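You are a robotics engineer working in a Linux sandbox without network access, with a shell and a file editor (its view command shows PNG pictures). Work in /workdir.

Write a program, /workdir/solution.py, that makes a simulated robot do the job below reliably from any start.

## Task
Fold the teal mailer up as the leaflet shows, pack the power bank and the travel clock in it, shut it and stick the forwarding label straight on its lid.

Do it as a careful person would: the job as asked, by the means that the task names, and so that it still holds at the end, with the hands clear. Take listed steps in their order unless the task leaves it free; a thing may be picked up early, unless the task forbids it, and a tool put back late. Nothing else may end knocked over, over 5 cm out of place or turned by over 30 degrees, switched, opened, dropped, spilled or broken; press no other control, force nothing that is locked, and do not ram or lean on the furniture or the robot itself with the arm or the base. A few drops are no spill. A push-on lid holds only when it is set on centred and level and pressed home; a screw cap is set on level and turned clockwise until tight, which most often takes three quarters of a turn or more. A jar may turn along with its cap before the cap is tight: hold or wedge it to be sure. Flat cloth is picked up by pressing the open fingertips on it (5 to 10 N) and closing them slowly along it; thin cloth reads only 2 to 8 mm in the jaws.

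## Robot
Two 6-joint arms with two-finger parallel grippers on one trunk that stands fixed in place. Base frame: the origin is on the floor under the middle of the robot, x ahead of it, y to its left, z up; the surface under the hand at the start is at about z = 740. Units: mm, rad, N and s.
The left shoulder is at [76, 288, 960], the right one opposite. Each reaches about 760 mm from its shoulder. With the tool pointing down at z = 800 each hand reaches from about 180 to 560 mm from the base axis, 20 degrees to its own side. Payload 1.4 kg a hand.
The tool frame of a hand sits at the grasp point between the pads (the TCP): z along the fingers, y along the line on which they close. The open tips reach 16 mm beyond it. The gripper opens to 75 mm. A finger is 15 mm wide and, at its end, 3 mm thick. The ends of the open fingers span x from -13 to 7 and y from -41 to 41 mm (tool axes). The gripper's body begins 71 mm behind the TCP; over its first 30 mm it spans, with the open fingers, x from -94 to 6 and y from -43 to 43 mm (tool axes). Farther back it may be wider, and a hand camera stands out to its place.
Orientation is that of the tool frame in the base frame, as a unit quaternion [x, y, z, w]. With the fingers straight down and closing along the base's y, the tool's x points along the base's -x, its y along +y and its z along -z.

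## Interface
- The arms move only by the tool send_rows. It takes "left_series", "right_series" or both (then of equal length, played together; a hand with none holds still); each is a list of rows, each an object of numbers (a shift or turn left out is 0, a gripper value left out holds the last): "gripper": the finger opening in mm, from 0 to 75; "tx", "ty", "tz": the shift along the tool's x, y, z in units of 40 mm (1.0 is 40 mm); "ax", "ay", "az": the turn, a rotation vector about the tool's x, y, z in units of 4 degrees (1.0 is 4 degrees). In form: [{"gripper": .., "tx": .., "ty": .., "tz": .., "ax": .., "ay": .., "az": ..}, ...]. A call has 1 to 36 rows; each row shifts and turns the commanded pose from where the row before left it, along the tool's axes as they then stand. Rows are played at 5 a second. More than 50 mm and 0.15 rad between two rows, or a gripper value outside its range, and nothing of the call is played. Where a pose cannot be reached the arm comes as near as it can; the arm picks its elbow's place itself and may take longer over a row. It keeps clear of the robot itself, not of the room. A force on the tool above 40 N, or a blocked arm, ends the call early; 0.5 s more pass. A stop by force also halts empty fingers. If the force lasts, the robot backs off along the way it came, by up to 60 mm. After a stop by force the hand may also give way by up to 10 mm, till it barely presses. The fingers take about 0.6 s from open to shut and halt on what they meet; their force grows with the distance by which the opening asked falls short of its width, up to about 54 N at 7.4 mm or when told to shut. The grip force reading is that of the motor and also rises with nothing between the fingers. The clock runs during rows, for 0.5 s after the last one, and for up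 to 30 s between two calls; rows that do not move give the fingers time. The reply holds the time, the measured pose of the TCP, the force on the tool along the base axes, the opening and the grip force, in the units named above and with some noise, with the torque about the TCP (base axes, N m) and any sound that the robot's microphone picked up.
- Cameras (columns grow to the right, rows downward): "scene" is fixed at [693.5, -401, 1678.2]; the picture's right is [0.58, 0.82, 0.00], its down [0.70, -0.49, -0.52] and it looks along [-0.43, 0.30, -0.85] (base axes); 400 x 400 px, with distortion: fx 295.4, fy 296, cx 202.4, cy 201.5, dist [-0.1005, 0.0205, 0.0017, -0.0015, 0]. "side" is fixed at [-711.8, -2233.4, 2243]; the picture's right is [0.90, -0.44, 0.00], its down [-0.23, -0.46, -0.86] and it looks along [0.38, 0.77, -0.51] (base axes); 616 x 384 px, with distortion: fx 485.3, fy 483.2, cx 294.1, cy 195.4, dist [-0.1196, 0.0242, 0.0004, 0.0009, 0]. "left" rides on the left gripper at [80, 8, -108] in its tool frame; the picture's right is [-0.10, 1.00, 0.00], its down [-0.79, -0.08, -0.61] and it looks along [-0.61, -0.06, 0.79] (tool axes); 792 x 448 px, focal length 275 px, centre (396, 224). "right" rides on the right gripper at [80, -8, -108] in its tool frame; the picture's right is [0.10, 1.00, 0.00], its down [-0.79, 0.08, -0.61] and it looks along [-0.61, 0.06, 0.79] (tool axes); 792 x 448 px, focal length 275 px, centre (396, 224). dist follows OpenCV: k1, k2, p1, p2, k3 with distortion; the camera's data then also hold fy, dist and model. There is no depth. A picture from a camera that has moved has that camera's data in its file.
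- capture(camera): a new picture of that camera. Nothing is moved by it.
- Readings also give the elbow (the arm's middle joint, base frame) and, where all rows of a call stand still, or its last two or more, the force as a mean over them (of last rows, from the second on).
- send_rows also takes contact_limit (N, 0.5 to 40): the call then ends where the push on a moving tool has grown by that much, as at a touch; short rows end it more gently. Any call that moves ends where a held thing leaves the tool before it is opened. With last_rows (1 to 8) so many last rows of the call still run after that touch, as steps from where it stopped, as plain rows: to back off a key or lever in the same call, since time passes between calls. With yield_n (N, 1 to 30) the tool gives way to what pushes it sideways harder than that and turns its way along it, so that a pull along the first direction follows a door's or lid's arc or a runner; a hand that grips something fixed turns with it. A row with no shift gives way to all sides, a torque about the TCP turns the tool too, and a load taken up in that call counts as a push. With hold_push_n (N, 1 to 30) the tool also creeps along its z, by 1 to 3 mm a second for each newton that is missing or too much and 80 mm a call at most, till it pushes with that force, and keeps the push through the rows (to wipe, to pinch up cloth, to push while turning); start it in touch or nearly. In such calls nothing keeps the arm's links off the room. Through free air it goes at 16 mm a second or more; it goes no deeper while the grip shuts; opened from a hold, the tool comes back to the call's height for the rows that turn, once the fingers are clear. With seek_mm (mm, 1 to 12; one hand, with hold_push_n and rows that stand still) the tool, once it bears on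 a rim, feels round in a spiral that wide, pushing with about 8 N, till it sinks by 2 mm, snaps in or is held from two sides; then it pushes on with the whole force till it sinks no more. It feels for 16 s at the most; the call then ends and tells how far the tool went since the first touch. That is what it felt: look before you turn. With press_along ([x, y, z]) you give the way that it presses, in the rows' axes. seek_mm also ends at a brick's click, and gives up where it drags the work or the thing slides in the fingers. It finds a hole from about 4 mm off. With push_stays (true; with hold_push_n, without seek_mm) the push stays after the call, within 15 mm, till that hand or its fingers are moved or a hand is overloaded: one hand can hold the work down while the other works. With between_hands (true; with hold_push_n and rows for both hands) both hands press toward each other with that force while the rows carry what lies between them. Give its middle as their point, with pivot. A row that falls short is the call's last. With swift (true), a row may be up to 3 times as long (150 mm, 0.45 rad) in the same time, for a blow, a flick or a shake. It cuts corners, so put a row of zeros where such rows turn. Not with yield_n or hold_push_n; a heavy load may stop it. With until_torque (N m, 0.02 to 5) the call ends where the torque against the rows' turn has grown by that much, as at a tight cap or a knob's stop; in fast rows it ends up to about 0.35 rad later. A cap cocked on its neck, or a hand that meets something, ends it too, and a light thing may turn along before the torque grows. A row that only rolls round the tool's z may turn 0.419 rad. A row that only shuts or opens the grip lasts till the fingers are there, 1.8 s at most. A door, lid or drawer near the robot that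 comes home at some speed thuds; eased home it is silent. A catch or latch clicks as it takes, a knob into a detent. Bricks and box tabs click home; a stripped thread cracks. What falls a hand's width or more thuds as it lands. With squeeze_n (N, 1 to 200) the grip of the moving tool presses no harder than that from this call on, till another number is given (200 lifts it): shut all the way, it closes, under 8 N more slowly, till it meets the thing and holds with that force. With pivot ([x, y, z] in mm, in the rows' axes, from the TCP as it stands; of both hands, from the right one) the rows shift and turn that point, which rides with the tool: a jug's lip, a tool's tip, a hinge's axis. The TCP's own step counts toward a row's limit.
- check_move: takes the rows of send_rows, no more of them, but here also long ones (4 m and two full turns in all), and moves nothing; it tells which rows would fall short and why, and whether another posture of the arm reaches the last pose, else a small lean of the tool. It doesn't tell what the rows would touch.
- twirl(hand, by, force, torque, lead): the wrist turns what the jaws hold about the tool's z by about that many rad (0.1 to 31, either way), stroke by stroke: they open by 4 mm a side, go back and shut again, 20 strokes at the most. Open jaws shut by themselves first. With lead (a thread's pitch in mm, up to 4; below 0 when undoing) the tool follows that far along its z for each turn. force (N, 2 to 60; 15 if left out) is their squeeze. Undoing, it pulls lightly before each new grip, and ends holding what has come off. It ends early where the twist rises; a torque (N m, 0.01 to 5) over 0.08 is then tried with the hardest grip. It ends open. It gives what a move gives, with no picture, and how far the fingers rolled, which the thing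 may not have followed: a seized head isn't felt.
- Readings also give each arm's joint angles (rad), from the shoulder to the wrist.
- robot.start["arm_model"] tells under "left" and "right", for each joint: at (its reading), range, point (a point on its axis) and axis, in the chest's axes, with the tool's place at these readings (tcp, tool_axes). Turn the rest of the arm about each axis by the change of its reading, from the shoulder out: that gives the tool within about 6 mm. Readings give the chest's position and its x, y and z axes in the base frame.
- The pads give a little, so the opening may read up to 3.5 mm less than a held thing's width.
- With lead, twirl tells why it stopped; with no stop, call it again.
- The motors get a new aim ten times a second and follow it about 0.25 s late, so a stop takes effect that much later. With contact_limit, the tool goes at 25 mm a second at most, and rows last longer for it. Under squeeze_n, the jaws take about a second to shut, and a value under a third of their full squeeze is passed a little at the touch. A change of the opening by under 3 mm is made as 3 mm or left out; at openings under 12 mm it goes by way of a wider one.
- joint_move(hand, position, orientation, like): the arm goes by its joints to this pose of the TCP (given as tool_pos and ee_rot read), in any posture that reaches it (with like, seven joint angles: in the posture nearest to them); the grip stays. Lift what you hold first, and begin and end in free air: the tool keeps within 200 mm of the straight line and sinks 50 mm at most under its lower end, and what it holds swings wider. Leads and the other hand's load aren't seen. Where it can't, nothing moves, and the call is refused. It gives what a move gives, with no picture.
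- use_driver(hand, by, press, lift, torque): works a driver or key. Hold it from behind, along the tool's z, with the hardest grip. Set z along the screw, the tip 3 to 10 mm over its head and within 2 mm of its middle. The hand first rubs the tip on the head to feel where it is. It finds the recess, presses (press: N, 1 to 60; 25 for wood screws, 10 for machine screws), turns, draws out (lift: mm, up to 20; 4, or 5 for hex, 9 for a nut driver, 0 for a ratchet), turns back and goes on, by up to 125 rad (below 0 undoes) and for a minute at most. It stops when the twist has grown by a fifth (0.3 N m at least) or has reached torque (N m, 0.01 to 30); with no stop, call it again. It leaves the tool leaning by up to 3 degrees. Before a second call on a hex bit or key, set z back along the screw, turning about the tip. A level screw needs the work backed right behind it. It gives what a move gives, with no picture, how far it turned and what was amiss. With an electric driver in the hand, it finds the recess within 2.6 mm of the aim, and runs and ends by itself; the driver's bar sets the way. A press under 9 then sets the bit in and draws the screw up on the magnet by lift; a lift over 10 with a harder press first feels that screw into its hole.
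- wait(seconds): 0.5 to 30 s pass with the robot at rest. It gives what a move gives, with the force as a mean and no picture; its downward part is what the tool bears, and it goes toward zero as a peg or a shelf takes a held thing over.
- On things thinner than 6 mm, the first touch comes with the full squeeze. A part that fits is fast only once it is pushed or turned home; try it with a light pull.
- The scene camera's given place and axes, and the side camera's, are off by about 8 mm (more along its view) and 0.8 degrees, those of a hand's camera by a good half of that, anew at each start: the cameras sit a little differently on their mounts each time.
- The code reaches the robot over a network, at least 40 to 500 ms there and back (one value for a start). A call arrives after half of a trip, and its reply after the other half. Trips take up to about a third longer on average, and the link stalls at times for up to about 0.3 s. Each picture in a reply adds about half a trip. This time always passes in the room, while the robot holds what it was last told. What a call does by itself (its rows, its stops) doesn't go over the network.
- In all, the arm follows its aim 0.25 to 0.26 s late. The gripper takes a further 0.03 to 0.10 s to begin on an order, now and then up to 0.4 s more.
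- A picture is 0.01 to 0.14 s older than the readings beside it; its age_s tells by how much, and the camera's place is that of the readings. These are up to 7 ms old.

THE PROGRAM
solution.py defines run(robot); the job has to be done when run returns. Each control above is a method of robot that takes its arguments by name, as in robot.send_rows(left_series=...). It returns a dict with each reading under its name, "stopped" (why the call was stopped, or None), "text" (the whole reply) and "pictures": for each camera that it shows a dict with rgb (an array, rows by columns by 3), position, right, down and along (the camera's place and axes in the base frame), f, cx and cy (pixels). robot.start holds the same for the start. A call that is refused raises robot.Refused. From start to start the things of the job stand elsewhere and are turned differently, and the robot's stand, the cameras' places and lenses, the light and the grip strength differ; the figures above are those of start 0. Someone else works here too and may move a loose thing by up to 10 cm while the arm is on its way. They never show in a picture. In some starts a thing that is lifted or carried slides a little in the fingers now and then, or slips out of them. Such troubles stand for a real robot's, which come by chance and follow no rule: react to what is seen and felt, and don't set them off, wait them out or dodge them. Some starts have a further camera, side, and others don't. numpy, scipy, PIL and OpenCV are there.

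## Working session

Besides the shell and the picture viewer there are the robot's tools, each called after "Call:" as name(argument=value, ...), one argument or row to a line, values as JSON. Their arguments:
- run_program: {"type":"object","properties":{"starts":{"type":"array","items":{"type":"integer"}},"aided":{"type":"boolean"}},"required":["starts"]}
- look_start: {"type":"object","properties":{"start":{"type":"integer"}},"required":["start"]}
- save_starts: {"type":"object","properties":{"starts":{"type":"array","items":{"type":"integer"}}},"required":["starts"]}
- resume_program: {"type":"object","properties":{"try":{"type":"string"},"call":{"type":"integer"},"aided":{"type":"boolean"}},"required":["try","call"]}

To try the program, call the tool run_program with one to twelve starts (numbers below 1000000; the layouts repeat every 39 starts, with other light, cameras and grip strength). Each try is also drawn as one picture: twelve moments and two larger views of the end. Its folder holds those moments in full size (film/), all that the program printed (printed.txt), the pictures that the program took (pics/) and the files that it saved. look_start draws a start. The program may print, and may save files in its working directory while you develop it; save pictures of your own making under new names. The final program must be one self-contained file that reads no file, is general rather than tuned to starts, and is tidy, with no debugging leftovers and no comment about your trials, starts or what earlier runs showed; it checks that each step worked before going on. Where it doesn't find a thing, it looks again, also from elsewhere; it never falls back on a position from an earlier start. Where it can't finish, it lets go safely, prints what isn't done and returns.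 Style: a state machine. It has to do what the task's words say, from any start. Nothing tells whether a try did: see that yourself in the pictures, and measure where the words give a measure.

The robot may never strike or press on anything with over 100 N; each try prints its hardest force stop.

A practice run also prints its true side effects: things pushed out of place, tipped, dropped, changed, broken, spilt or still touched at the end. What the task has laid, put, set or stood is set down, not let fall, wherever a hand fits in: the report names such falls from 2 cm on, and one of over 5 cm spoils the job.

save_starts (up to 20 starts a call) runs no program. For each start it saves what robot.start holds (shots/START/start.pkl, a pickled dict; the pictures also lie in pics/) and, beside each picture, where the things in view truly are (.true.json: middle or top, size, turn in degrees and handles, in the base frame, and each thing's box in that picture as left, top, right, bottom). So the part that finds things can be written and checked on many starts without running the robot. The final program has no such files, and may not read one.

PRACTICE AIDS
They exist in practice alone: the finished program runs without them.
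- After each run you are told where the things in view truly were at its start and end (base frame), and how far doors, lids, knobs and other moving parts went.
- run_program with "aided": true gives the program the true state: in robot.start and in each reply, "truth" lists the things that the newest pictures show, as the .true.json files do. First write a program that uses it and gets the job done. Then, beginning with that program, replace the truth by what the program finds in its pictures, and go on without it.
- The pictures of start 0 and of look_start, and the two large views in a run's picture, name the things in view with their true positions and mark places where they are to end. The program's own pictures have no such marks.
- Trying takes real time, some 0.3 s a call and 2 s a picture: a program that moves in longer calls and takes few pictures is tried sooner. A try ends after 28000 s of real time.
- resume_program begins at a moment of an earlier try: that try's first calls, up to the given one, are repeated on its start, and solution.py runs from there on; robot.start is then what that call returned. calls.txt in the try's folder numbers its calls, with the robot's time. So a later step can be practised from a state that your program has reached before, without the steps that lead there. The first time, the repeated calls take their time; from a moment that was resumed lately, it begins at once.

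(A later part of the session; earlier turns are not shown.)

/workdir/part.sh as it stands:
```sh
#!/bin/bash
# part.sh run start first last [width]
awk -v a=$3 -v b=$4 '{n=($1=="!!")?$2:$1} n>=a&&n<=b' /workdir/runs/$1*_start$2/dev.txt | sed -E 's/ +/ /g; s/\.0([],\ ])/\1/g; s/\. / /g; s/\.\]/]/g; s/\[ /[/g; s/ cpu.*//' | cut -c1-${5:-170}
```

```bash
cd /workdir; cat src/plan.py
```

```text
# ---------------------------------------------------------------- choosing strokes, places and routes

class Leg:
    """Part of a stroke: tool poses in the box frame, with the opening, push and mailer's shape at each.

    The mailer may be raised off the table for it, and the hand may be alone, the other having let go.
    """

    def __init__(self, poses, opening, shape, point=TIP_END, touches=(), press=0.0, way=-UP):
        self.poses, self.point = poses, np.reshape(point, (-1, 3))[0]
        count = poses.shape[:-2]
        self.openings, self.shape = np.broadcast_to(opening, count), shape
        self.touches = np.isin(BLANK.names, touches)
        self.forces = np.broadcast_to(press, count)[..., None] * way
        self.raised, self.alone = 0.0, False


class Family:
    """A kind of stroke: a function that gives its cost and named legs, and the values to try for its arguments."""

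    def __init__(self, build, **values):
        self.build, self.names = build, list(values)
        self.rows = np.array(list(itertools.product(*values.values())), float)

    def outline(self, shape):
        """The cost of each member, and the first and last poses of its legs."""
        cost, legs = self.build(shape, **{name: self.rows[:, [i]] for i, name in enumerate(self.names)})
        poses = [np.broadcast_to(leg.poses[..., [0, -1], :, :], (len(self.rows), 2, 4, 4)) for leg in legs.values()]
        return np.broadcast_to(cost, (len(self.rows), 1))[:, 0], np.concatenate(poses, 1)


class Stroke:
    """One member of a family, for one hand."""

    def __init__(self, family, row, hand, shape):
        self.family, self.row, self.hand = family, row, hand
        self.values = dict(zip(family.names, family.rows[row, :, None]))
        self.margin, self.balls = 0.0, None
        self.reshape(shape)

    def reshape(self, shape):
        cost, self.legs = self.family.build(shape, **self.values)
        self.cost = float(np.sum(cost))

    def shift(self, motion):
        for leg in self.legs.values():
            leg.poses = motion @ leg.poses

    def kept(self, *names):
        """Some of its values, for a stroke that goes on with the same grip."""
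        return {name: self.values[name] for name in names}

    @property
    def key(self):
        return self.family, self.row, self.hand

    def same(self, other):
        return other is not None and self.key == other.key

    @property
    def shapes(self):
        return np.concatenate([np.broadcast_to(leg.shape, (len(leg.poses), BLANK.count)) for leg in self.legs.values()])

    @property
    def shared(self):
        """The poses at which the other hand is still there."""
        return np.concatenate([[not leg.alone] * len(leg.poses) for leg in self.legs.values()])

    def gap_to(self, balls):
        return min(map(np.min, map(Bulk.between, balls, self.balls[:, self.shared])))

    @property
    def score(self):
        return worth_of(self.margin) - self.cost


def worth_of(margin):
    """What some room is worth: nothing more once it is ample, and a tight fit is a last resort."""
    return np.minimum(margin, Planner.AMPLE) + 3 * np.minimum(margin, 0)


def rim_at(places, shapes):
    """Points along the mailer's edges in all of some shapes, for each of some places."""
    rim = apply(BLANK.frames(shapes)[..., BLANK.owner[::4], :, :], BLANK.edge[::4]).reshape(-1, 3)
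    boxes = box_at(places)
    return rim @ np.swapaxes(boxes[..., :3, :3], -1, -2) + boxes[..., None, :3, 3]


def thread(ends, nodes, gaps, length, berth):
    """Corners of the shortest way between two ends, by way of some nodes, that keeps a berth where the ends allow."""
    end_gaps = gaps(ends)

    def clear(points):
        allowed = np.min([gap + 0.2 * length(points, end) for gap, end in zip(end_gaps, ends)], 0)
        return gaps(points) > np.minimum(berth, allowed) - 3
    if clear(np.linspace(*ends, int(length(*ends) / 14) + 3)).all():
        return ends
    nodes = np.r_[ends, nodes[clear(nodes)]]
    costs, checked = length(nodes[:, None], nodes) + 40, set()
    for _ in range(400):
        before = csgraph.dijkstra(csr_matrix(costs), indices=1, return_predecessors=True)[1]
        if before[0] < 0:
            break
        way = [0]
        while way[-1] != 1:
            way.append(before[way[-1]])
        for a, b in zip(way, way[1:]):
            if (a, b) not in checked and not clear(np.linspace(nodes[a], nodes[b], int(costs[a, b] / 14))).all():
                costs[a, b] = costs[b, a] = 0
                break
            checked.add((a, b))
        else:
            return nodes[way]
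    return None


class Planner:
    """Knows what is in the way, and finds strokes, places and routes that keep clear of it."""
    AMPLE, TIGHT, BERTH, APART = 14.0, -3.0, 28.0, 14.0
    SHIFTS = np.array(list(itertools.product(range(-90, 61, 30), range(-175, 141, 35), range(-36, 37, 12))), float)

    def __init__(self, arms, belief):
        self.arms, self.belief = arms, belief
        self.blocks, self.ignored, self.ground, self.failures = {}, set(), None, Counter()
        self.random = np.random.default_rng(0)

    @contextmanager
    def ignoring(self, names):
        before, self.ignored = self.ignored, self.ignored | set(names)
        try:
            yield
        finally:
            self.ignored = before

    def thing_gaps(self, points):
        gaps = self.ground.gaps(points) if self.ground else np.full(points.shape[:-1], np.inf)
        return np.min([gaps] + [block.gaps(points) for name, block in self.blocks.items() if name not in self.ignored], 0)

    def free_gaps(self, balls, panels):
        """The least gap from an arm's balls to the table, the mailer and other things."""
        gaps = np.min([balls[..., 2] - TABLE_Z, BLANK.gaps(panels, balls).min(-2), self.thing_gaps(balls)], 0)
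        return (gaps - Bulk.RADII).min(-1)

    def work_gaps(self, balls, card=np.inf):
        """Like free gaps, ball by ball, for a hand at work: the fingers' places are known best and need least room."""
        near = np.minimum(card, self.thing_gaps(balls) - Bulk.RADII)
        return np.minimum((near + 2) * Bulk.CARE, balls[..., 2] - TABLE_Z - Bulk.RADII + Bulk.AT_WORK)

    @staticmethod
    def body_gap(commanded):
        """The room left before the robot would refuse a command as too near its own stand."""
        return (STAND.gaps(commanded) - Bulk.RADII)[..., :Bulk.LOWER].min(-1) - 20

    def clearance(self, places, shapes):
        """The room that the mailer has at each of some places, in any of some shapes."""
        points = rim_at(places, shapes)
        gaps = np.minimum(self.thing_gaps(points), np.maximum(points[..., 0] - 110, 0) + STAND.gaps(points) / 4)
        return np.minimum(gaps.min(-1), self.ground.support(places) - 45)

    def rate(self, stroke, box):
        """The least room that a stroke has, to things (mm) or to the joints' limits (degrees)."""
        arm, margins, swept = self.arms[stroke.hand], [], []
        for leg in stroke.legs.values():
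            base, forces = frame(None, leg.raised * UP) @ box, rotate(box[:3, :3], leg.forces)
            q, spare = arm.model.solve(base @ leg.poses, exact=False)
            urged = q + arm.model.strain(q, forces, leg.point)
            balls, commanded = (Bulk.centres(links, leg.openings) for links in (arm.model.links(q), arm.chain.forward(urged)))
            card = BLANK.gaps(base @ BLANK.frames(leg.shape), balls) - Bulk.RADII
            card[:, leg.touches, :Bulk.FINGERS] = np.inf
            margins += [spare.min(), arm.model.spare(urged).min() + 4, self.work_gaps(balls, card.min(1)).min(),
                        self.body_gap(commanded).min(), 50 - np.degrees(np.abs(np.diff(q, axis=0)).max(initial=0)),
                        self.ground.support(balls[forces[:, 2] < -6, :Bulk.FINGERS:Bulk.FINGERS // 2]).min(initial=99)]
            swept.append([balls, commanded])
        stroke.margin, stroke.balls = min(margins), np.concatenate(swept, 1)
        stroke.cost += 3 * self.failures[stroke.key]
        return stroke

    def strokes(self, families, box, shape, hands=HANDS, count=1, limit=80):
        """The best strokes of some families, the best first."""
        promising = []
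        for family in families:
            cost, poses = family.outline(shape)
            for hand in hands:
                spare = self.arms[hand].model.solve(box @ poses, exact=False)[1].min(1)
                bound = np.minimum(spare, self.AMPLE) - cost
                promising += [(bound[row], family, row, hand) for row in np.flatnonzero(spare > 0)]
        promising.sort(key=lambda entry: -entry[0])
        found = []
        for bound, family, row, hand in promising[:limit]:
            if len(found) >= count and found[count - 1].score >= bound:
                break
            stroke = self.rate(Stroke(family, row, hand, shape), box)
            if stroke.margin > self.TIGHT:
                found = sorted(found + [stroke], key=lambda s: -s.score)
        return found[:count]

    def best(self, families, hand, planned=None):
        """The best stroke for a hand, where the mailer and the other hand are now."""
        box, shape = self.belief.box(), self.belief.shape
        found = self.strokes(families, box, shape, [hand], count=24, limit=150)
        if planned:
            found.append(self.rate(Stroke(*planned.key, shape), box))
        for stroke in found:
            stroke.margin = min(stroke.margin, stroke.gap_to(self.arms[OTHER[hand]].balls) - self.APART / 2)
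        return max((stroke for stroke in found if stroke.margin > self.TIGHT), key=lambda stroke: stroke.score, default=None)

    def pair(self, works, holds, box, shape, hand, kept=None):
        """The best stroke for a hand, with a hold for the other if any are named. Gives score, margin, stroke and hold."""
        best = -np.inf, 0, None, None
        workers = self.strokes(works, box, shape, [hand], count=6 if holds else 1)
        if not workers or not holds:
            return (workers[0].score, workers[0].margin, workers[0], None) if workers else best
        panels = box @ BLANK.frames(workers[0].shapes[workers[0].shared])
        for hold in self.strokes(holds, box, shape, [OTHER[hand]], count=30):
            pressed = hold.balls[:, -1]
            card = (BLANK.gaps(panels, pressed[0]) - Bulk.RADII + 2) * Bulk.CARE
            card[:, hold.legs['press'].touches, :Bulk.FINGERS] = np.inf
            for work in workers:
                margin = min(work.margin, hold.margin, card.min())
                cost = work.cost + hold.cost - 3 * hold.same(kept)
                if worth_of(margin) - cost > best[0]:
                    margin = min(margin, work.gap_to(pressed) - self.APART)
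                    if margin > self.TIGHT and worth_of(margin) - cost > best[0]:
                        best = worth_of(margin) - cost, margin, work, hold
        return best

    def station(self, fold, kept=None):
        """A place for the mailer, at or near one of a fold's stations, with a stroke and a hold for it."""
        here, shape, options = self.belief.place, self.belief.shape, []
        for hand, *nominal in fold.stations:
            elsewhere = self.SHIFTS[~self.belief.lies_at(nominal + self.SHIFTS)]
            shifts = np.r_[[[*(here[:2] - nominal[:2]), wrap(here[2] - nominal[2])]], elsewhere]
            costs = np.linalg.norm(shifts / (30, 40, 10), axis=1) + (abs(shifts[0, 2]) / 60 + 1.5) * (np.arange(len(shifts)) > 0)
            roomy = self.clearance(nominal + shifts, shape) > 12
            options += [(cost, hand, place) for cost, place in zip(costs[roomy], (nominal + shifts)[roomy]) if cost < 8]
        best, tried = (-np.inf, 0), 0
        for cost, hand, place in sorted(options, key=lambda option: option[0])[:150]:
            score, margin, work, hold = self.pair(fold.works, fold.holds, box_at(place), shape, hand, kept)
            if work and score - cost > best[0] and self.clearance(place, work.shapes) > 8:
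                best = score - cost, margin, place, work, hold
            tried += best[1] > 0
            if best[1] >= fold.ample - 0.15 * tried and tried > 0:
                break
        if best[0] == -np.inf:
            raise Setback('there is no place with room for the next fold')
        return best[2:]

    def passage(self, goal):
        """Places by way of which the mailer can slide to a goal."""
        start, shape = self.belief.place, self.belief.shape
        short = wrap(goal[2] - start[2])

        def length(a, b):
            return np.linalg.norm((a - b) * (1, 1, 3.5), axis=-1)
        for twist in (short, short - 360 * np.sign(short)):
            ends = np.array([start, (*goal[:2], start[2] + twist)])
            nodes = self.random.uniform((320, -170, ends[:, 2].min() - 10), (490, 170, ends[:, 2].max() + 10), (250, 3))
            corners = thread(ends, nodes, lambda places: self.clearance(places, shape), length, 15)
            if corners is not None:
                return np.concatenate([np.linspace(a, b, int(length(a, b) / 20) + 2)[1:] for a, b in zip(corners, corners[1:])])
        raise Setback('the mailer has no free way')

    def reach(self, hold, places):
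        """Along how many of some places a hold can take the mailer, with what margin, and the arm's balls on the way."""
        model, leg = self.arms[hold.hand].model, hold.legs['press']
        q, spare = model.solve(box_at(places) @ leg.poses[-1], exact=False)
        balls = Bulk.centres(model.links(q), leg.openings[-1])
        margins = np.min([spare, self.work_gaps(balls).min(-1), self.body_gap(balls) + 2 * leg.forces[-1, 2]], 0)
        count = np.argmax(np.r_[margins < 2, True])
        return count, margins[:count].min(initial=min(hold.margin, self.AMPLE)), balls

    def handle(self, families, places, wanted):
        """The hold that takes the mailer farthest along some places, and how many of them; wanted ones come first."""
        best = -np.inf, None, 0
        for hold in self.strokes(families, self.belief.box(), self.belief.shape, count=60, limit=200):
            count, margin, _ = self.reach(hold, places)
            if count >= min(3, len(places)):
                score = 2 * count + 30 * (count == len(places)) + margin - hold.cost + 12 * sum(map(hold.same, wanted))
                best = max(best, (score, hold, count), key=lambda entry: entry[0])
        if best[1] is None:
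            raise Setback('no hand can shift the mailer')
        return best[1:]

    def draggers(self, families, places, most=95.0):
        """Two fingertip holds, well apart, that take the flat mailer farthest along some places, and how many of them."""
        box, options = self.belief.box(), {hand: [] for hand in HANDS}
        overshot = places + 0.3 * (places - self.belief.place)
        for family, hand in itertools.product(families, HANDS):
            for hold in self.strokes([family], box, self.belief.shape, [hand], count=4, limit=8):
                leg = hold.legs['press']
                track = apply(np.r_[[box], box_at(places)], apply(leg.poses[-1], leg.point))
                way = np.cumsum(np.linalg.norm(np.diff(track, axis=0), axis=1))
                count, margin, balls = self.reach(hold, overshot[(way < most) & (self.ground.support(track[1:]) > 15)])
                options[hand].append((count, margin - hold.cost, track[0], balls, hold))
        pairs = [(3 * min(a[0], b[0]) + min(a[1], b[1]) + 0.1 * min(np.linalg.norm(a[2] - b[2]), 260), a, b)
                 for a, b in itertools.product(*options.values()) if min(a[0], b[0]) and np.linalg.norm(a[2] - b[2]) > 170]
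        for _, a, b in sorted(pairs, key=lambda pair: -pair[0])[:150]:
            count = min(a[0], b[0])
            if a[4].gap_to(b[4].balls[:, -1]) > 30 and min(Bulk.between(a[3][i], b[3][i]).min() for i in (count // 2, count - 1)) > 30:
                return (a[4], b[4]), count
        raise Setback('the hands cannot drag the mailer')

    def route(self, hand, goal, opening, load=None):
        """Joint angles by way of which the hand gets to a frame, clear of everything; load is points of what it holds."""
        arm, others = self.arms[hand], self.arms[OTHER[hand]].balls
        panels = self.belief.box() @ BLANK.frames(self.belief.shape)

        def gaps(q):
            links = arm.model.links(q)
            balls, commanded = Bulk.centres(links, opening), Bulk.centres(arm.chain.forward(q), opening)
            arms = np.minimum(Bulk.between(balls, others[0]), Bulk.between(commanded, others[1])).min(-1)
            least = [self.free_gaps(balls, panels), arms, self.body_gap(commanded) + 14]
            if load is not None:
                points = apply(links[0][:, None], load)
                least += [BLANK.gaps(panels, points).min((1, 2)), self.thing_gaps(points).min(1), points[..., 2].min(1) - TABLE_Z]
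            return np.min(least, 0)

        def length(a, b):
            return np.linalg.norm((a - b) * (400, 400, 330, 230, 180, 110), axis=-1)
        ends = np.array([arm.q, arm.joint_path(goal)])
        backed = [frame(None, up * UP) @ T @ frame(None, -back * UP) for T in (arm.tool, goal)
                  for back, up in ((40, 0), (90, 0), (0, 40), (0, 90), (60, 60), (30, 150))]
        backed, spare = arm.model.solve(np.array(backed), exact=False)
        for spread in (1, 1.6):
            about = ends[0] + self.random.uniform(-0.2, 1.2, (90, 1)) * (ends[1] - ends[0])
            about += spread * self.random.normal((0, -0.25, 0, -0.1, 0, 0), (0.3, 0.3, 0.25, 0.4, 0.3, 0.4), (90, 6))
            nodes = np.r_[backed[spare > 0], np.clip(about, *(arm.chain.limits + (0.15, -0.15)).T)]
            corners = thread(ends, nodes, gaps, length, self.BERTH / spread)
            if corners is not None:
                return self.paced(corners, length)
        raise Setback(f'the {hand} hand has no free way')

    @staticmethod
    def paced(corners, length):
        """Rows along straight lines of joint angles, slow at the corners."""
        rows = []
        for a, b in zip(corners, corners[1:]):
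            t = np.linspace(0, 1, int(length(a, b) / 32) + 3)[1:, None]
            rows.append(a + (b - a) * (t - 0.7 * np.sin(2 * np.pi * t) / (2 * np.pi)))
        return np.concatenate(rows)

    def views(self, hand, target, steepness=(30, 85), distance=(160, 290), count=24):
        """Some tool frames from which a hand's camera has a target in its clear half, each with its planned shot."""
        arm, other, draw = self.arms[hand], self.arms[OTHER[hand]].balls[0], self.random.uniform
        ahead = rotate(rot_z(draw(0, 360, 700)) @ rot_y(draw(*steepness, 700)), X)
        axes = pointing(ahead, self.random.normal(size=(700, 3))) @ rot_x(draw(-24, -8, 700)) @ rot_y(draw(-25, 25, 700))
        tools = frame(axes, target - draw(*distance, (700, 1)) * ahead) @ inverse(arm.model.mount)
        q, spare = arm.model.solve(tools, exact=False)
        tools, q = tools[spare > 8][:5 * count], q[spare > 8][:5 * count]
        balls = Bulk.centres(arm.model.links(q), WIDE)
        gaps = [self.free_gaps(balls, self.belief.box() @ BLANK.frames(self.belief.shape)),
                Bulk.between(balls, other).min(-1) - 15, self.body_gap(balls)]
        return [(tools[i], Shot(arm, q[i], [balls[i], other])) for i in np.flatnonzero(np.min(gaps, 0) > 25)[:count]]
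```

```bash
cd /workdir; cat src/bench.py src/repertoire.py
```

```text
# ---------------------------------------------------------------- looking, playing strokes and shifting the mailer

Load = namedtuple('Load', 'thing stroke points')


class Bench:
    """The robot at its table, with what it believes."""
    HOME = np.array([230.0, 330.0, 960.0])
    OUTLOOKS = (((320, 230, 990), 10, 65), ((300, 170, 980), 0, -5), ((330, 260, 975), 0, -60))

    def __init__(self, robot):
        self.rig = Rig(robot)
        self.arms = self.rig.arms
        self.belief = Belief({hand: arm.model for hand, arm in self.arms.items()})
        self.planner = Planner(self.arms, self.belief)
        self.hold, self.anchor, self.latest = None, None, None
        self.loads = {}

    # ---- going about

    @property
    def free_hands(self):
        return [hand for hand in HANDS if hand not in self.loads and not (self.hold and self.hold.hand == hand)]

    def travel(self, hand, goal, opening):
        arm, load = self.arms[hand], self.loads.get(hand)
        path = self.planner.route(hand, goal, max(arm.width, 0 if load else opening), load and load.points)
        self.rig.play({hand: (arm.commands(path), None if load else opening)}, rest=2)

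    def go_home(self, hand):
        goal = frame(DOWN, self.HOME * (1, SIDE[hand], 1))
        if apart(self.arms[hand].tool, goal)[0] > 30:
            self.travel(hand, goal, WIDE)

    def stand_back(self, hands=HANDS):
        for hand in hands:
            if hand in self.free_hands:
                self.go_home(hand)

    # ---- looking

    def overview(self):
        """Pictures of the whole table, from high above it."""
        shots = []
        for place, pitch, yaw in self.OUTLOOKS:
            goals = {hand: frame(rot_z(SIDE[hand] * yaw) @ rot_y(-pitch) @ DOWN, np.multiply(place, (1, SIDE[hand], 1)))
                     for hand in self.free_hands}
            self.rig.play({hand: self.rig.along(hand, goal, WIDE, step=28, angle=6) for hand, goal in goals.items()}, rest=3)
            shots += [self.rig.shot(hand) for hand in goals]
        return shots

    def outlooks(self, hands, target, worth, **ranges):
        """Worth, hand and tool frame of some views of a target, the best first."""
        options = [(worth(shot), hand, tool) for hand in hands for tool, shot in self.planner.views(hand, target, **ranges)]
        return sorted(options, key=lambda option: -option[0])

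    def view(self, outlooks):
        """Take a picture from the best of some outlooks."""
        if not outlooks:
            raise Setback('no camera can get a view')
        _, hand, tool = outlooks[0]
        self.travel(hand, tool, WIDE)
        return self.rig.shot(hand)

    def gaze(self, hand, target, nearest=180):
        """Take a picture of a target from as nearly above it as may be."""
        ranges = dict(steepness=(40, 88), distance=(nearest, 300))
        return self.view(self.outlooks([hand], target, lambda shot: unit(shot.camera[:3, 3] - target)[2], **ranges))

    def learn(self, shots, start=None, reaches=(16, 10, 6), least=0.62):
        """Fit the belief to pictures, if they bear it out."""
        mean, cov, found = self.belief.interpret(shots, start, reaches)
        agreement = np.concatenate([edges.agreement() for edges in found])
        if len(agreement) >= 20 and agreement.mean() > least:
            self.belief.adopt(mean, cov)
            return True
        return False

    def locate(self, shot, reach, turns):
        """Find the mailer in a picture, within some reach and turns of where it is believed to be."""
        steps = np.arange(-reach, reach + 1, 50.0)
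        start = self.belief.mean.copy()
        self.belief.aim(shot, start)
        place = cover([shot], self.belief.shape, self.belief.place + list(itertools.product(steps, steps, turns)))
        start[Belief.PLACE.start + np.array([0, 1, 5])] = place
        return self.learn([shot], start, (30, 20, 14, 9, 6), 0.68)

    def notice(self, shot, shift=2.0, twist=0.6):
        """Follow the mailer in a picture, however it has moved. Gives whether the picture made sense."""
        self.belief.loosen(shift, twist, 2.0)
        edges = len(self.belief.edges(shot, self.belief.mean).points)
        if edges < 25 or self.learn([shot]):
            return True
        before = self.belief.cov.copy()
        self.belief.loosen(12, 4, 10)
        if self.learn([shot], reaches=(28, 18, 12, 6), least=0.68):
            return True
        self.belief.loosen(60, 25, 0)
        if edges > 120 and not self.hold and self.locate(shot, 100, (-30, 0, 30)):
            return True
        self.belief.cov = before
        return False

    def look(self, hand, shift=2.0, twist=0.6):
        """Look from where a hand is; if that makes no sense, look from elsewhere and come back."""
        arm = self.arms[hand]
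        tool, opening = arm.tool, arm.opening
        if self.notice(self.rig.shot(hand), shift, twist):
            return
        place = self.belief.place
        if not any(self.notice(self.gaze(hand, self.belief.box()[:3, 3])) for _ in range(2)):
            raise Setback('the mailer does not look as it should')
        if self.belief.lies_at(place):
            self.travel(hand, tool, opening)

    def inspect(self, name, tolerance):
        """Whether looking makes the angle of a crease known to some degrees. A hand lets go if the other cannot see it."""
        panel = BLANK.index[name]
        weights = np.eye(Belief.SIZE)[Belief.SHAPE.start + panel]
        for attempt in range(4):
            if self.belief.doubt(name) <= tolerance:
                break
            target = apply(self.belief.box() @ BLANK.frames(self.belief.shape)[panel], (*BLANK.outlines[panel].mean(0), 0))
            options = self.outlooks(self.free_hands, target, lambda shot: self.belief.gain(shot, weights), steepness=(20, 80), count=12)
            if self.hold and (attempt > 1 or not options or options[0][0] < self.belief.doubt(name) - tolerance):
                self.release()
            elif options:
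                self.notice(self.view(options), 1, 0.3)
        return self.belief.doubt(name) <= tolerance

    # ---- strokes

    def leg(self, stroke, name, part=slice(None), openings=None, **options):
        leg, box = stroke.legs[name], self.belief.box()
        if openings is None and stroke.hand not in self.loads:
            openings = leg.openings[part]
        self.rig.move(stroke.hand, box @ leg.poses[part], openings, rotate(box[:3, :3], leg.forces[part]), leg.point, **options)

    def arrive(self, stroke, name, part=slice(None), tolerance=1.2, **options):
        """Play a leg and end exactly at its last pose."""
        leg = stroke.legs[name]
        self.leg(stroke, name, part, rest=2, **options)
        self.rig.settle(stroke.hand, self.belief.box() @ leg.poses[part][-1], leg.point, tolerance)

    def follow(self, stroke, name, part=slice(None), tolerance=4.0, most=22.0, offset=np.zeros(3), **options):
        """Play a leg pose by pose, making up for how far the card holds the fingers back. Gives that amount."""
        leg, box, arm = stroke.legs[name], self.belief.box(), self.arms[stroke.hand]
        for pose, opening, force in list(zip(box @ leg.poses, leg.openings, rotate(box[:3, :3], leg.forces)))[part]:
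            for _ in range(3):
                self.rig.move(stroke.hand, frame(None, offset) @ pose, opening, force, leg.point, step=7.5, **options)
                error = apply(pose, leg.point) - apply(arm.tool, leg.point)
                offset = offset + 0.8 * error
                offset *= min(1, most / np.linalg.norm(offset))
                if np.linalg.norm(error) < tolerance:
                    break
            if np.linalg.norm(error) > 32:
                raise Setback(f'something holds the {stroke.hand} hand back')
        return offset

    def press(self, stroke, name, **options):
        """Play a leg by its forces, never asking for a pose far beyond what the fingers have met."""
        leg, box, arm = stroke.legs[name], self.belief.box(), self.arms[stroke.hand]
        for pose, force in zip(box @ leg.poses, rotate(box[:3, :3], leg.forces)):
            ahead = (apply(pose, leg.point) - apply(arm.tool, leg.point)) @ unit(force)
            self.rig.move(stroke.hand, frame(None, -max(ahead - 2, 0) * unit(force)) @ pose, None, force, leg.point, **options)

    def choose(self, families, hand, planned=None):
        stroke = self.planner.best(families, hand, planned)
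        if stroke is None:
            raise Setback(f'the {hand} hand has no room for its stroke')
        return stroke

    def approach(self, stroke, tolerance=1.2):
        """Go to a stroke's start, look again, and come up close."""
        near, before, self.latest = stroke.legs['near'], self.belief.place, stroke
        self.stand_back([OTHER[stroke.hand]])
        self.travel(stroke.hand, self.belief.box() @ near.poses[0], near.openings[0])
        self.look(stroke.hand)
        if np.linalg.norm((self.belief.place - before) / (15, 15, 6)) > 1:
            raise Setback('the mailer has moved')
        stroke.reshape(self.belief.shape)
        self.arrive(stroke, 'near', slice(1, None), tolerance)

    def shut_on(self, hand, least, most):
        """Check that the shut fingers hold something of the right thickness."""
        if self.arms[hand].width >= most:
            self.rig.pause(1.5)
        if not least < self.arms[hand].width < most:
            raise Setback(f'the {hand} fingers missed their hold')

    # ---- holding and shifting the mailer

    def take(self, hold):
        """Have a hand hold the mailer, by a wall between its fingers or by pressing on it."""
        if hold.same(self.hold):
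            return
        self.release()
        self.approach(hold, 2 if 'in' in hold.legs else 3)
        box, arm = self.belief.box(), self.arms[hold.hand]
        self.anchor = box @ hold.legs['press'].poses[-1]
        if 'in' in hold.legs:
            self.arrive(hold, 'in', step=10)
            self.rig.grip(hold.hand, 0, rest=3, squeeze_n=200)
            self.shut_on(hold.hand, 1, 13)
            self.anchor = self.anchor @ inverse(box @ hold.legs['in'].poses[-1]) @ arm.tool
            self.belief.expect('front', hold.shapes[-1, BLANK.index['front']], 2)
            self.belief.lift(0, 1)
        else:
            self.leg(hold, 'press', rest=1)
        self.hold = hold

    def bear(self, share=1.0):
        """Bring the holding hand to its anchor, bearing down with a share of its push."""
        leg = self.hold.legs['press']
        forces = share * np.c_[[0.4, 0.8, 1]] * leg.forces[-1]
        self.rig.move(self.hold.hand, [self.anchor] * 3, None, forces, leg.point, step=10, angle=3, rest=2)

    def steer(self, motion):
        """Move the held mailer from its place by a motion in the base frame, and keep it there."""
        goal = motion @ self.anchor
        self.rig.move(self.hold.hand, goal, step=8, angle=3, rest=2)
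        self.rig.settle(self.hold.hand, goal)

    def release(self):
        if self.hold:
            hold, self.hold = self.hold, None
            self.rig.move(hold.hand, self.anchor, rest=1)
            if 'in' in hold.legs:
                self.rig.grip(hold.hand, 30)
                self.rig.move(hold.hand, backed(self.arms[hold.hand].tool, 65))
            else:
                self.rig.move(hold.hand, lifted(self.anchor, [10, 55]))
            self.belief.loosen(2, 0.6, 2)
            self.belief.lift(0, 0)

    def carry(self, place, handles, wanted):
        """Slide the mailer toward a place by one of its walls, as far as one hold can."""
        places = self.planner.passage(place)
        hold, count = self.planner.handle(handles, places, [self.hold, wanted])
        self.take(hold)
        self.stand_back()
        grip = inverse(self.belief.box()) @ self.anchor
        goals = box_at(places[:count]) @ grip
        self.rig.move(hold.hand, goals, step=14, angle=4, rest=2)
        self.rig.settle(hold.hand, goals[-1])
        reached = self.arms[hold.hand].tool @ inverse(grip)
        self.belief.put((*reached[:2, 3], heading(reached[:3, 0])), 3, 1)
        self.belief.lift(0, 1)
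        self.anchor = self.belief.box() @ grip

    def drag(self, place, friction=0.6, slip=0.2):
        """Drag the flat mailer toward a place under two fingertips, one stretch of the way."""
        self.release()
        start, places = self.belief.place, self.planner.passage(place)
        holds, count = self.planner.draggers(DRAGS, places)
        for hold in holds:
            if hold.gap_to(self.arms[OTHER[hold.hand]].balls) < 30:
                self.go_home(OTHER[hold.hand])
            self.travel(hold.hand, self.belief.box() @ hold.legs['near'].poses[0], 0)
        self.look(holds[0].hand)
        if not self.belief.lies_at(start):
            return
        start, places = self.belief.place, places[:count]
        track = np.concatenate([np.linspace(a, b, 4)[1:] for a, b in zip([start, *places], places)])
        track, presses, pulls = start + (1 + slip) * (track - start), {}, {}
        for hold in holds:
            leg, arm = hold.legs['press'], self.arms[hold.hand]
            poses = box_at(np.r_[[start], track]) @ leg.poses[-1]
            steps = np.diff(apply(poses, leg.point), axis=0)
            forces = leg.forces[-1] - friction * leg.forces[-1, 2] * steps / np.maximum(np.linalg.norm(steps, axis=1, keepdims=True), 1.5)
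            presses[hold.hand] = self.rig.along(hold.hand, self.belief.box() @ np.r_[hold.legs['near'].poses[1:], leg.poses],
                                                0, np.r_[[0 * UP], leg.forces], leg.point)
            pulls[hold.hand] = arm.joint_path(poses[1:]), forces, leg.point
        self.rig.play(presses, rest=1)
        self.belief.put(places[-1], 14, 5)
        self.rig.play({hand: (self.arms[hand].commands(*pull), None) for hand, pull in pulls.items()}, rest=2)
        self.rig.play({hand: self.rig.along(hand, lifted(arm.tool, [3, 12, 50])) for hand, arm in self.arms.items()}, rest=2)
        self.look(holds[0].hand)


# ---------------------------------------------------------------- the folds: strokes, holds and stations

class Fold:
    """Strokes for one piece of work, holds for the other hand, stations (hand, x, y, yaw), and the room that will do."""

    def __init__(self, works, holds, *stations, ample=9.0):
        self.works, self.holds, self.stations, self.ample = works, holds, stations, ample


def station(end, x, y, yaw):
    """A station for the right hand at the R end, or its mirror image for the left hand at the L end."""
    return ('right', x, y, yaw) if end == 'R' else ('left', x, -y, -180 - yaw)


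BOTH, ROUND = (1, -1), range(0, 360, 30)
FLAT = ['floor'] + [name + end for name in ('outer', 'top', 'inner') for end in SIGN]
FIRST_EAR, BACK_EAR, FLAT_PLACE = 'front_earL', 'back_earR', (400, -40, -119)
UPRIGHT = 88.5

DRAGS = [Family(press_stroke(BLANK.names, push=6.0), x=[x], y=[y], facing=ROUND, lean=(5, 20))
         for x, y in ((-180, 0), (-120, 0), (-45, 0), (45, 0), (120, 0), (180, 0), (0, -20), (-40, 90), (40, 90), (-45, 175), (45, 175), (0, 245))]
FLAP_HOLD = [Family(press_stroke(FLAT, opening=50.0, push=10.0), x=(80, 120), y=[0], facing=ROUND, lean=(10, 25))]
FRONT_CLAMP = [Family(clamp_stroke('front', 7.0, UPRIGHT), side=BOTH, lean=(0, 15, 30, 42), along=(-40, -22, 22, 40))]
SIDE_CLAMP = {end: [Family(clamp_stroke('outer' + end, 9.0), side=BOTH, lean=(15, 30, 45, 55), along=(-20, 0, 20))] for end in SIGN}
TRAY_CLAMP = FRONT_CLAMP + SIDE_CLAMP['R'] + SIDE_CLAMP['L']

RAISE_EAR = Fold([Family(pinch_stroke(FIRST_EAR), side=BOTH, lean=(0, 10, 20), along=[78])], [], ('left', *FLAT_PLACE))
RAISE_FRONT = Fold([Family(wall_stroke(FIRST_EAR, 104, 52), side=[1], lean=[40], along=[98], slope=[45], middle=[0], last=[0])],
                   FLAP_HOLD, ('left', *FLAT_PLACE))
FOLD_FRONT = Fold([Family(flap_stroke('front'), side=[1], lean=(20, 30, 40, 50), along=(-50, -25, 25, 50))], [], ('right', *FLAT_PLACE), ample=7)
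FOLD_BACK = Fold([Family(wall_stroke(BACK_EAR, aloft=True), side=[-1], lean=(-32, -26, -20), along=[100], slope=[50], middle=[0],
                         last=[-25])], FRONT_CLAMP, ('right', 430, 10, -123), ample=4.5)
NUDGE = Fold([Family(nudge_stroke(end), lean=(20, 35, 50, 60), slope=(50, 65, 80, 90), twist=ROUND) for end in SIGN], FRONT_CLAMP,
             *(station(end, 420, 20, yaw) for end in SIGN for yaw in (-90, -120)), ample=6)
FOLD_EAR, FLATTEN, ROLL, CURL = {}, {}, {}, {}
for END, S in SIGN.items():
    FOLD_EAR['back_ear' + END] = Fold(
        [Family(poke_stroke('back_ear' + END, 160, sink=0.5), up=[S], along=(76 * S, 82 * S), lean=(35, 45, 55), twist=ROUND,
                first=(-20, -5, 10), last=(15, 30))], FRONT_CLAMP, station(END, 420, 20, -122), ample=4.5)
    FOLD_EAR['front_ear' + END] = Fold(
        [Family(poke_stroke('front_ear' + END, 156), up=BOTH, along=[-90 * S], lean=(20, 32, 45, 58), twist=ROUND,
                first=(-35, -20, -5), last=(15, 30, 45))], FRONT_CLAMP, station(END, 420, 20, -106))
    FLATTEN[END] = Fold([Family(poke_stroke('wing' + END, -14, rest=0), up=BOTH, along=[178 * S], lean=(0, 20, 40), twist=ROUND,
                                first=(35, 55, 75), last=[130])], FRONT_CLAMP, station(END, 420, 20, -90))
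    ROLL[END] = Fold([Family(roll_stroke(END), side=BOTH, lean=(10, 20, 30), along=(-15, 0, 15))], FRONT_CLAMP, station(END, 420, 20, -90))
    CURL[END] = Fold([Family(curl_stroke('wing' + END), side=BOTH, lean=(-50, -35, -20, 0, 20, 35, 50), along=[165 * S],
                             first=(-35, -20, 0), last=(0, 12))], SIDE_CLAMP['L' if END == 'R' else 'R'], station(END, 430, 0, -130), ample=4.5)
BEND_TUCK = Fold([Family(tuck_stroke(), side=BOTH, lean=range(-45, 46, 15), along=(-25, 0, 25), slope=(3, 15, 30), back=(10, 20, 30, 40))],
                 TRAY_CLAMP, station('L', 430, 10, -133), station('R', 430, 10, -133))
SHUTTING_PLACE = 'right', 420, -30, -130
SHUT = Fold([Family(close_stroke(), side=BOTH, lean=range(-30, 31, 15), along=(-25, 0, 25))], [], SHUTTING_PLACE)
PRESS_LID = Fold([Family(press_stroke(BLANK.names, WALL, 40.0, 12.0), x=[0], y=[-38], facing=ROUND, lean=(0, 15, 30))], [], SHUTTING_PLACE)

SLOT, PACKING_PLACE = 28.5, ('right', 420, 20, -92)
LEVEL_GRIP = dict(facing=BOTH, tilt=(0, 5, -5), skew=(0, 10, -10), along=[0])
ANY_GRIP = dict(facing=BOTH, lean=(25, 35, 45), tilt=(0, 5, -5, 10, -10), skew=(0, 10, -10, 18, -18), along=(0, 15, -15))
PARKING = np.array(list(itertools.product(range(290, 531, 40), range(-520, -279, 30), [TABLE_Z])))

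LABEL_GRIP = dict(side=BOTH, lean=range(-30, 31, 10), slope=(25, 35, 45, 55, 62, 70), along=(42, -42))
PIN, *DABS = ([Family(press_stroke(BLANK.names, WALL), x=[LABEL_PLACE[0, 3] + x], y=[LABEL_PLACE[1, 3] + y], facing=ROUND, lean=(0, 15, 30, 45))]
              for x, y in ((0, 12), (0, -24), (-40, -24), (40, -24), (40, 24), (-40, 24)))
```

```bash
cd /workdir; cat src/motion.py; cat tmp/fake.py | head -80
```

```text
# ---------------------------------------------------------------- moving the arms

TIP_END = np.array([0.0, 0.0, 16.0])
WIDE = 75.0


class Arm:
    """One arm: its readings, the pose last commanded, and commands that make up for the joints' friction."""

    def __init__(self, hand, start):
        self.hand = hand
        chest = frame(orthonormal(np.array(start['chest axes']).T), start['chest position'])
        self.chain = Chain(start['arm_model'][hand], chest, SIDE[hand])
        self.model, self.lens = ArmModel(self.chain), Lens(start['pictures'][hand])
        self.read(start)
        self.resync()
        self.opening = min(self.width, WIDE)

    def read(self, reply):
        position, orientation, angles = (reply[f'{self.hand}_{name}'] for name in ('tool_pos', 'ee_rot', 'joint angles'))
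        self.posture = dict(position=position, orientation=orientation, like=angles)
        self.stated = frame(Rotation.from_quat(orientation).as_matrix(), position)
        self.q = self.chain.refine(self.stated, np.array(angles)[JOINTS])
        self.friction = self.model.friction(self.q)
        self.width = reply[self.hand + '_grip_width']
        self.force = np.array(reply[self.hand + '_contact_force'])

    def resync(self):
        self.command, self.q_command = self.stated.copy(), self.q.copy()

    @property
    def lean(self):
        """Which way each joint is being urged, from -1 to 1."""
        return np.clip((self.q_command - self.q) / self.friction, -1, 1)

    @property
    def tool(self):
        return self.model.links(self.q, self.lean)[0]

    @property
    def balls(self):
        """The arm where it is, and where the robot takes its command to put it."""
        return np.array([Bulk.centres(links, self.width)
                         for links in (self.model.links(self.q), self.chain.forward(self.q_command))])

    def joint_path(self, frames):
        path, margin = self.model.solve(frames)
        if margin.min() < -4:
            raise Setback(f'the {self.hand} arm cannot reach that far')
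        return path

    def commands(self, path, forces=None, point=TIP_END):
        """Commands that lead each joint by its friction along a path, and bear with forces at a tool point."""
        lead, last, out = self.lean * self.friction, self.q, []
        for q, friction in zip(path, self.model.friction(path)):
            lead = np.clip(lead + 12 * (q - last), -friction, friction)
            out.append(q + lead)
            last = q
        return np.array(out) + (0 if forces is None else self.model.strain(path, forces, point))

    def even(self, commands, openings):
        """Commands with their openings, and steps put in wherever one would be too long for a row."""
        commands = np.clip(commands, *(self.chain.limits + (0.004, -0.004)).T)
        openings = np.broadcast_to(self.opening if openings is None else openings, len(commands))
        joints = np.r_[[self.q_command], commands]
        frames, out = self.chain.forward(joints)[0], []
        for i, opening in enumerate(openings):
            distance, angle = apart(frames[i], frames[i + 1])
            count = int(np.ceil(max(distance / 44, angle / 7.6, 1e-6)))
            out += [(q, opening) for q in np.linspace(joints[i], joints[i + 1], count + 1)[1:]]
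        return out

    def rows(self, steps):
        rows = []
        for q, opening in steps:
            T = self.chain.forward(q)[0]
            step = inverse(self.command) @ T
            values = np.r_[step[:3, 3] / 40, np.degrees(rot_log(step[:3, :3])) / 4]
            rows.append(dict(zip(('tx', 'ty', 'tz', 'ax', 'ay', 'az'), map(float, values))))
            if opening != self.opening:
                rows[-1]['gripper'] = self.opening = float(np.clip(opening, 0, WIDE))
            self.command, self.q_command = T, q
        return rows


class Rig:
    """Both arms and the robot that plays their rows."""

    def __init__(self, robot):
        self.robot, self.clicks = robot, 0
        self.arms = {hand: Arm(hand, robot.start) for hand in HANDS}

    def take_in(self, reply):
        self.clicks += sum(line.count('click') for line in reply['text'].splitlines() if 'heard' in line)
        for arm in self.arms.values():
            arm.read(reply)

    def play(self, moves, rest=0, **options):
        """Play commands and openings, given per hand. It goes on after a mere slip in the fingers."""
        steps = {hand: self.arms[hand].even(*move) for hand, move in moves.items()}
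        length = max(map(len, steps.values())) + rest
        steps = {hand: some + [some[-1]] * (length - len(some)) for hand, some in steps.items()}
        for first in range(0, length, 36):
            series = {hand + '_series': self.arms[hand].rows(some[first:first + 36]) for hand, some in steps.items()}
            reply = self.robot.send_rows(**series, **options)
            self.take_in(reply)
            if reply['stopped']:
                left = {hand: ([arm.q_command], None) for hand, arm in self.arms.items()}
                for arm in self.arms.values():
                    arm.resync()
                slip = re.search(r'row (\d+).*left the tool', reply['text'])
                if not slip:
                    raise Setback(f"a move ended early: {reply['stopped']}")
                first = min(first + int(slip[1]), length - 1)
                left.update({hand: tuple(zip(*some[first:])) for hand, some in steps.items()})
                return self.play(left, **options)
            if 'short by' in reply['text']:
                for hand in steps:
                    self.stay(hand)
                if any(len(commands) > 1 for commands, _ in moves.values()):
                    raise Setback('a move fell short')

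    def stay(self, hand):
        """Command an arm to where it is, so that its command is known again."""
        self.arms[hand].resync()
        self.take_in(self.robot.joint_move(hand=hand, **self.arms[hand].posture))

    def along(self, hand, goals, openings=None, forces=None, point=TIP_END, step=15.0, angle=5.0):
        """Commands and openings for a path through goals; openings and forces are given at the goals."""
        arm = self.arms[hand]
        goals = np.reshape(goals, (-1, 4, 4))
        pieces = [densify(a, [b], step, angle, point) for a, b in zip([arm.tool, *goals], goals)]
        ends = np.cumsum([len(piece) for piece in pieces]) - 1
        rows = np.arange(ends[-1] + 1)
        if openings is not None:
            openings = np.interp(rows, ends, np.broadcast_to(openings, len(goals)))
        if forces is not None:
            forces = np.array([np.interp(rows, ends, part) for part in np.broadcast_to(forces, (len(goals), 3)).T]).T
        return arm.commands(arm.joint_path(np.concatenate(pieces)), forces, point), openings

    def move(self, hand, goals, openings=None, forces=None, point=TIP_END, step=15.0, angle=5.0, **options):
        self.play({hand: self.along(hand, goals, openings, forces, point, step, angle)}, **options)

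    def grip(self, hand, opening, rest=2, **options):
        """Work the fingers alone."""
        self.play({hand: ([self.arms[hand].q_command], opening)}, rest, **options)

    def pause(self, seconds):
        self.take_in(self.robot.wait(seconds=seconds))

    def settle(self, hand, goal, point=TIP_END, tolerance=1.2):
        """Work off what the soft joints leave between the tool and its goal."""
        arm = self.arms[hand]
        for _ in range(3):
            distance = apart(arm.tool, goal, point)[0]
            if distance < tolerance:
                break
            if distance > 16:
                raise Setback(f'something is in the way of the {hand} hand')
            error = arm.joint_path(goal) - arm.q
            urge, need = arm.q_command - arm.q, np.sign(error) * arm.friction
            slipping = np.sign(error) * (urge - need) > -0.3 * arm.friction
            urge = np.where(np.abs(error) > np.radians(0.08), np.where(slipping, urge, need) + error, urge)
            self.play({hand: ([arm.q + urge], None)}, rest=2)

    def shot(self, hand):
        picture = self.robot.capture(camera=hand)['pictures'][hand]
        image = cv2.GaussianBlur(np.ascontiguousarray(picture['rgb'][..., :3]), (0, 0), 0.7)
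        return Shot(self.arms[hand], self.arms[hand].q, [arm.balls[0] for arm in self.arms.values()], image)
from g1 import *
import time, traceback
class FLens(Lens):
    def __init__(s,p):
        Lens.__init__(s,p); s.k=list(p.get('dist',[0]*5))
    def project(s,P):
        f=P[...,:2]/np.maximum(P[...,2:],1); r=np.minimum((f**2).sum(-1,keepdims=True),1.5)
        return f*(1+s.k[0]*r+s.k[1]*r*r)*s.focal+s.centre
class FShot:
    def __init__(s,p):
        s.lens=FLens(p); s.camera=frame(np.array([p['right'],p['down'],p['along']]).T,p['position']); s.image=np.ascontiguousarray(p['rgb'][...,:3])
    def hidden(s,P): return np.zeros(P.shape[:-1],bool)
def ground(job,st):
    g=Ground([FShot(p) for p in st['pictures'].values()],job.belief.box()@BLANK.frames(job.belief.shape),job.planner.blocks.values())
    free=g.room>0
    free[:int((470-60)/6),:int((500+780)/6)]=True
    g.room=6*ndimage.distance_transform_edt(ndimage.binary_fill_holes(free)); g.right=(0,min(np.polyval(g.right,450),-520)); g.near=(0,min(np.polyval(g.near,0),310)); return g
class FRig(Rig):
    calls=rows=shots=0
    def play(s,moves,rest=0,**o):
        s.calls+=1
        for h,(c,op) in moves.items():
            a=s.arms[h]; st=a.even(c,op); s.rows+=len(st)+rest; a.q=a.q_command=st[-1][0]; a.width=a.opening=st[-1][1]
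        return True
    def pause(s,t): pass
    def shot(s,h): s.shots+=1; return Shot(s.arms[h],s.arms[h].q,[a.balls[0] for a in s.arms.values()])
Arm.commands=lambda s,path,forces=None,point=None: np.array(path).reshape(-1,6)
Thing.stays=lambda s,*a:True
class Robot:
    class Refused(Exception): pass
def text(st): return st.hand[0]+' '+' '.join(f'{k}={v[0]:.0f}' for k,v in st.values.items())+f' m={st.margin:.0f}' if st else '-'
RESULT=dict(front_earL=24)
class Fake(Job):
    def __init__(s,n,verbose):
        r=Robot(); r.start=st=pickle.load(open(f'/workdir/shots/{n}/start.pkl','rb')); Job.__init__(s,r); s.rig.__class__=FRig; s.verbose=verbose; s.notes=[]; s.n=n
        s.T=T=truths(n); m=T['teal mailer']; s.belief.put((*m['centre'][:2],m['yaw']),1,1)
        for i in s.items:
            t=T[i.name]; i.pose=frame(rot_z(t['yaw']),(*t['centre'][:2],TABLE_Z)); s.planner.blocks[i.name]=i.block
        l,f=T['forwarding label'],T.get('label feeder')
        away=np.subtract(l['centre'],f['centre']) if f else rot_z(l['yaw']-90)[:,0]
        yaw=max((l['yaw']+k for k in (90,270)),key=lambda a:rot_z(a)[:2,0]@away[:2])
        s.label.pose=frame(rot_z(yaw),(*l['centre'][:2],FEEDER_TOP)); s.planner.blocks['feeder']=Block(s.label.pose@frame(None,(-49,0,-38)),(60,60,38))
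        s.planner.ground=ground(s,st); s.state=State.RAISE_EAR; s.least={}
        for h in HANDS: s.rig.move(h,frame(DOWN,s.HOME*(1,SIDE[h],1)),WIDE)
    def say(s,*a):
        if s.verbose: print(*a)
    def step(s,state):
        s.say('==',state.name,f'{time.process_time():.0f}s',s.rig.calls); s.pending=state; s.visits[state]+=1
        if state.name==os.environ.get('STOP'): return State.DONE
        if s.visits[state]>14: raise Setback('loop')
        return getattr(s,state.name.lower())()
    def notice(s,*a): return True
    def inspect(s,*a): return True
    def shut_on(s,*a): pass
    def check_load(s): pass
    def seat(s,st): s.rig.clicks=2; Job.seat(s,st)
    def spot(s,t,shots): s.planner.blocks.setdefault(t.name,t.block) if t is not s.label else 0; return True
    def inside(s,item,shot):
        x=-SLOT if not s.packed else SLOT; s.packed[item.name]=np.array([(x+d,0,17) for d in range(-20,20)]); return True
    def see_label(s,pose,hinge=None):
        s.gaze('right',pose[:3,3],215); return np.eye(4)
    def expect(s,**k):
        for n,a in k.items(): s.belief.expect(n,81 if n=='back' and 'back_earL' in k else a,1)
    def choose(s,*a):
        st=Job.choose(s,*a); s.say('  stroke',text(st)); s.least[s.pending.name]=min(s.least.get(s.pending.name,99),st.margin); return st
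    def take(s,hold):
        if not hold.same(s.hold): s.say('  take',text(hold)); s.notes.append('t')
        Job.take(s,hold)
    def carry(s,p,*a): b=s.belief.place; s.notes.append('s'); Job.carry(s,p,*a); s.say('  carry',b,p,s.belief.place)
    def drag(s,p): b=s.belief.place; s.notes.append('d'); Job.drag(s,p); s.say('  drag',b,p,s.belief.place)
    def set_aside(s):
        i=s.loads['right'].thing; Job.set_aside(s); s.say('  parked',i.name,i.pose[:2,3]); s.notes.append('P')
    def grasp(s,*a):
        st=Job.grasp(s,*a); s.say('  grasp',a[0].name,text(st[1])); return st
def one(n,verbose=False):
    t=time.process_time(); j=Fake(n,verbose); err=''
    try: j.run()
    except Exception as e: err=f'{j.pending.name}: {e} '+' '.join(f'{x.name}' for x in traceback.extract_tb(e.__traceback__)[3:])
    print(n,f'{time.process_time()-t:.0f}s calls {j.rig.calls}+{j.rig.shots} rows {j.rig.rows}',dict(Counter(j.notes)),{k:round(float(v),1) for k,v in j.least.items() if v<4},err,flush=True); return j
if __name__=='__main__':
```

```bash
cd /workdir; ./part.sh 121 90 165 200 260
```

```text
174 carry [408.5 -70.2 -128.8] [400 -95 -111] [399.7 -95.5 -111.1]
175 stroke r side=-1 lean=-26 along=100 slope=50 middle=0 last=-25 m=4
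181 look r 237 0.93 [403.4 -97.7 -111 ] d[-10 -25 -3] TILT 6 t[26.4 -5.1 -0.6] f=83 feR=-29 feL=-27
 !! 182 stopped in row 4 (right hand): the force on the tool passed its limit at 73 N (the readings are from after the stop); the commanded pose is now the me
182 XX a move ended early: stopped in row 4 (right hand): the force on the tool passed its limit at 73 N (the readings are from after the stop); the commanded pose is now the measured one fold_back:2483 bite:2437 approach:2142 arrive:2102 leg:2972 leg:2097 mov
183 spy at trouble [413, -73, 768] -108 6 f=82 feL=-28 feR=-29 
183 == RECOVER
 !! 187 right hand out of reach, approached as far as the arm can: row 7 (row 7: joint 4 at its end (1 is at the shoulder); short by 8 mm and 0 rad)
188 XX a move fell short recover:2852 let_go:2844 back_off:2835 move:1150 play:1129
189 spy at trouble [412, -73, 742] -108 0 f=83 feL=-28 
189 == RECOVER
```

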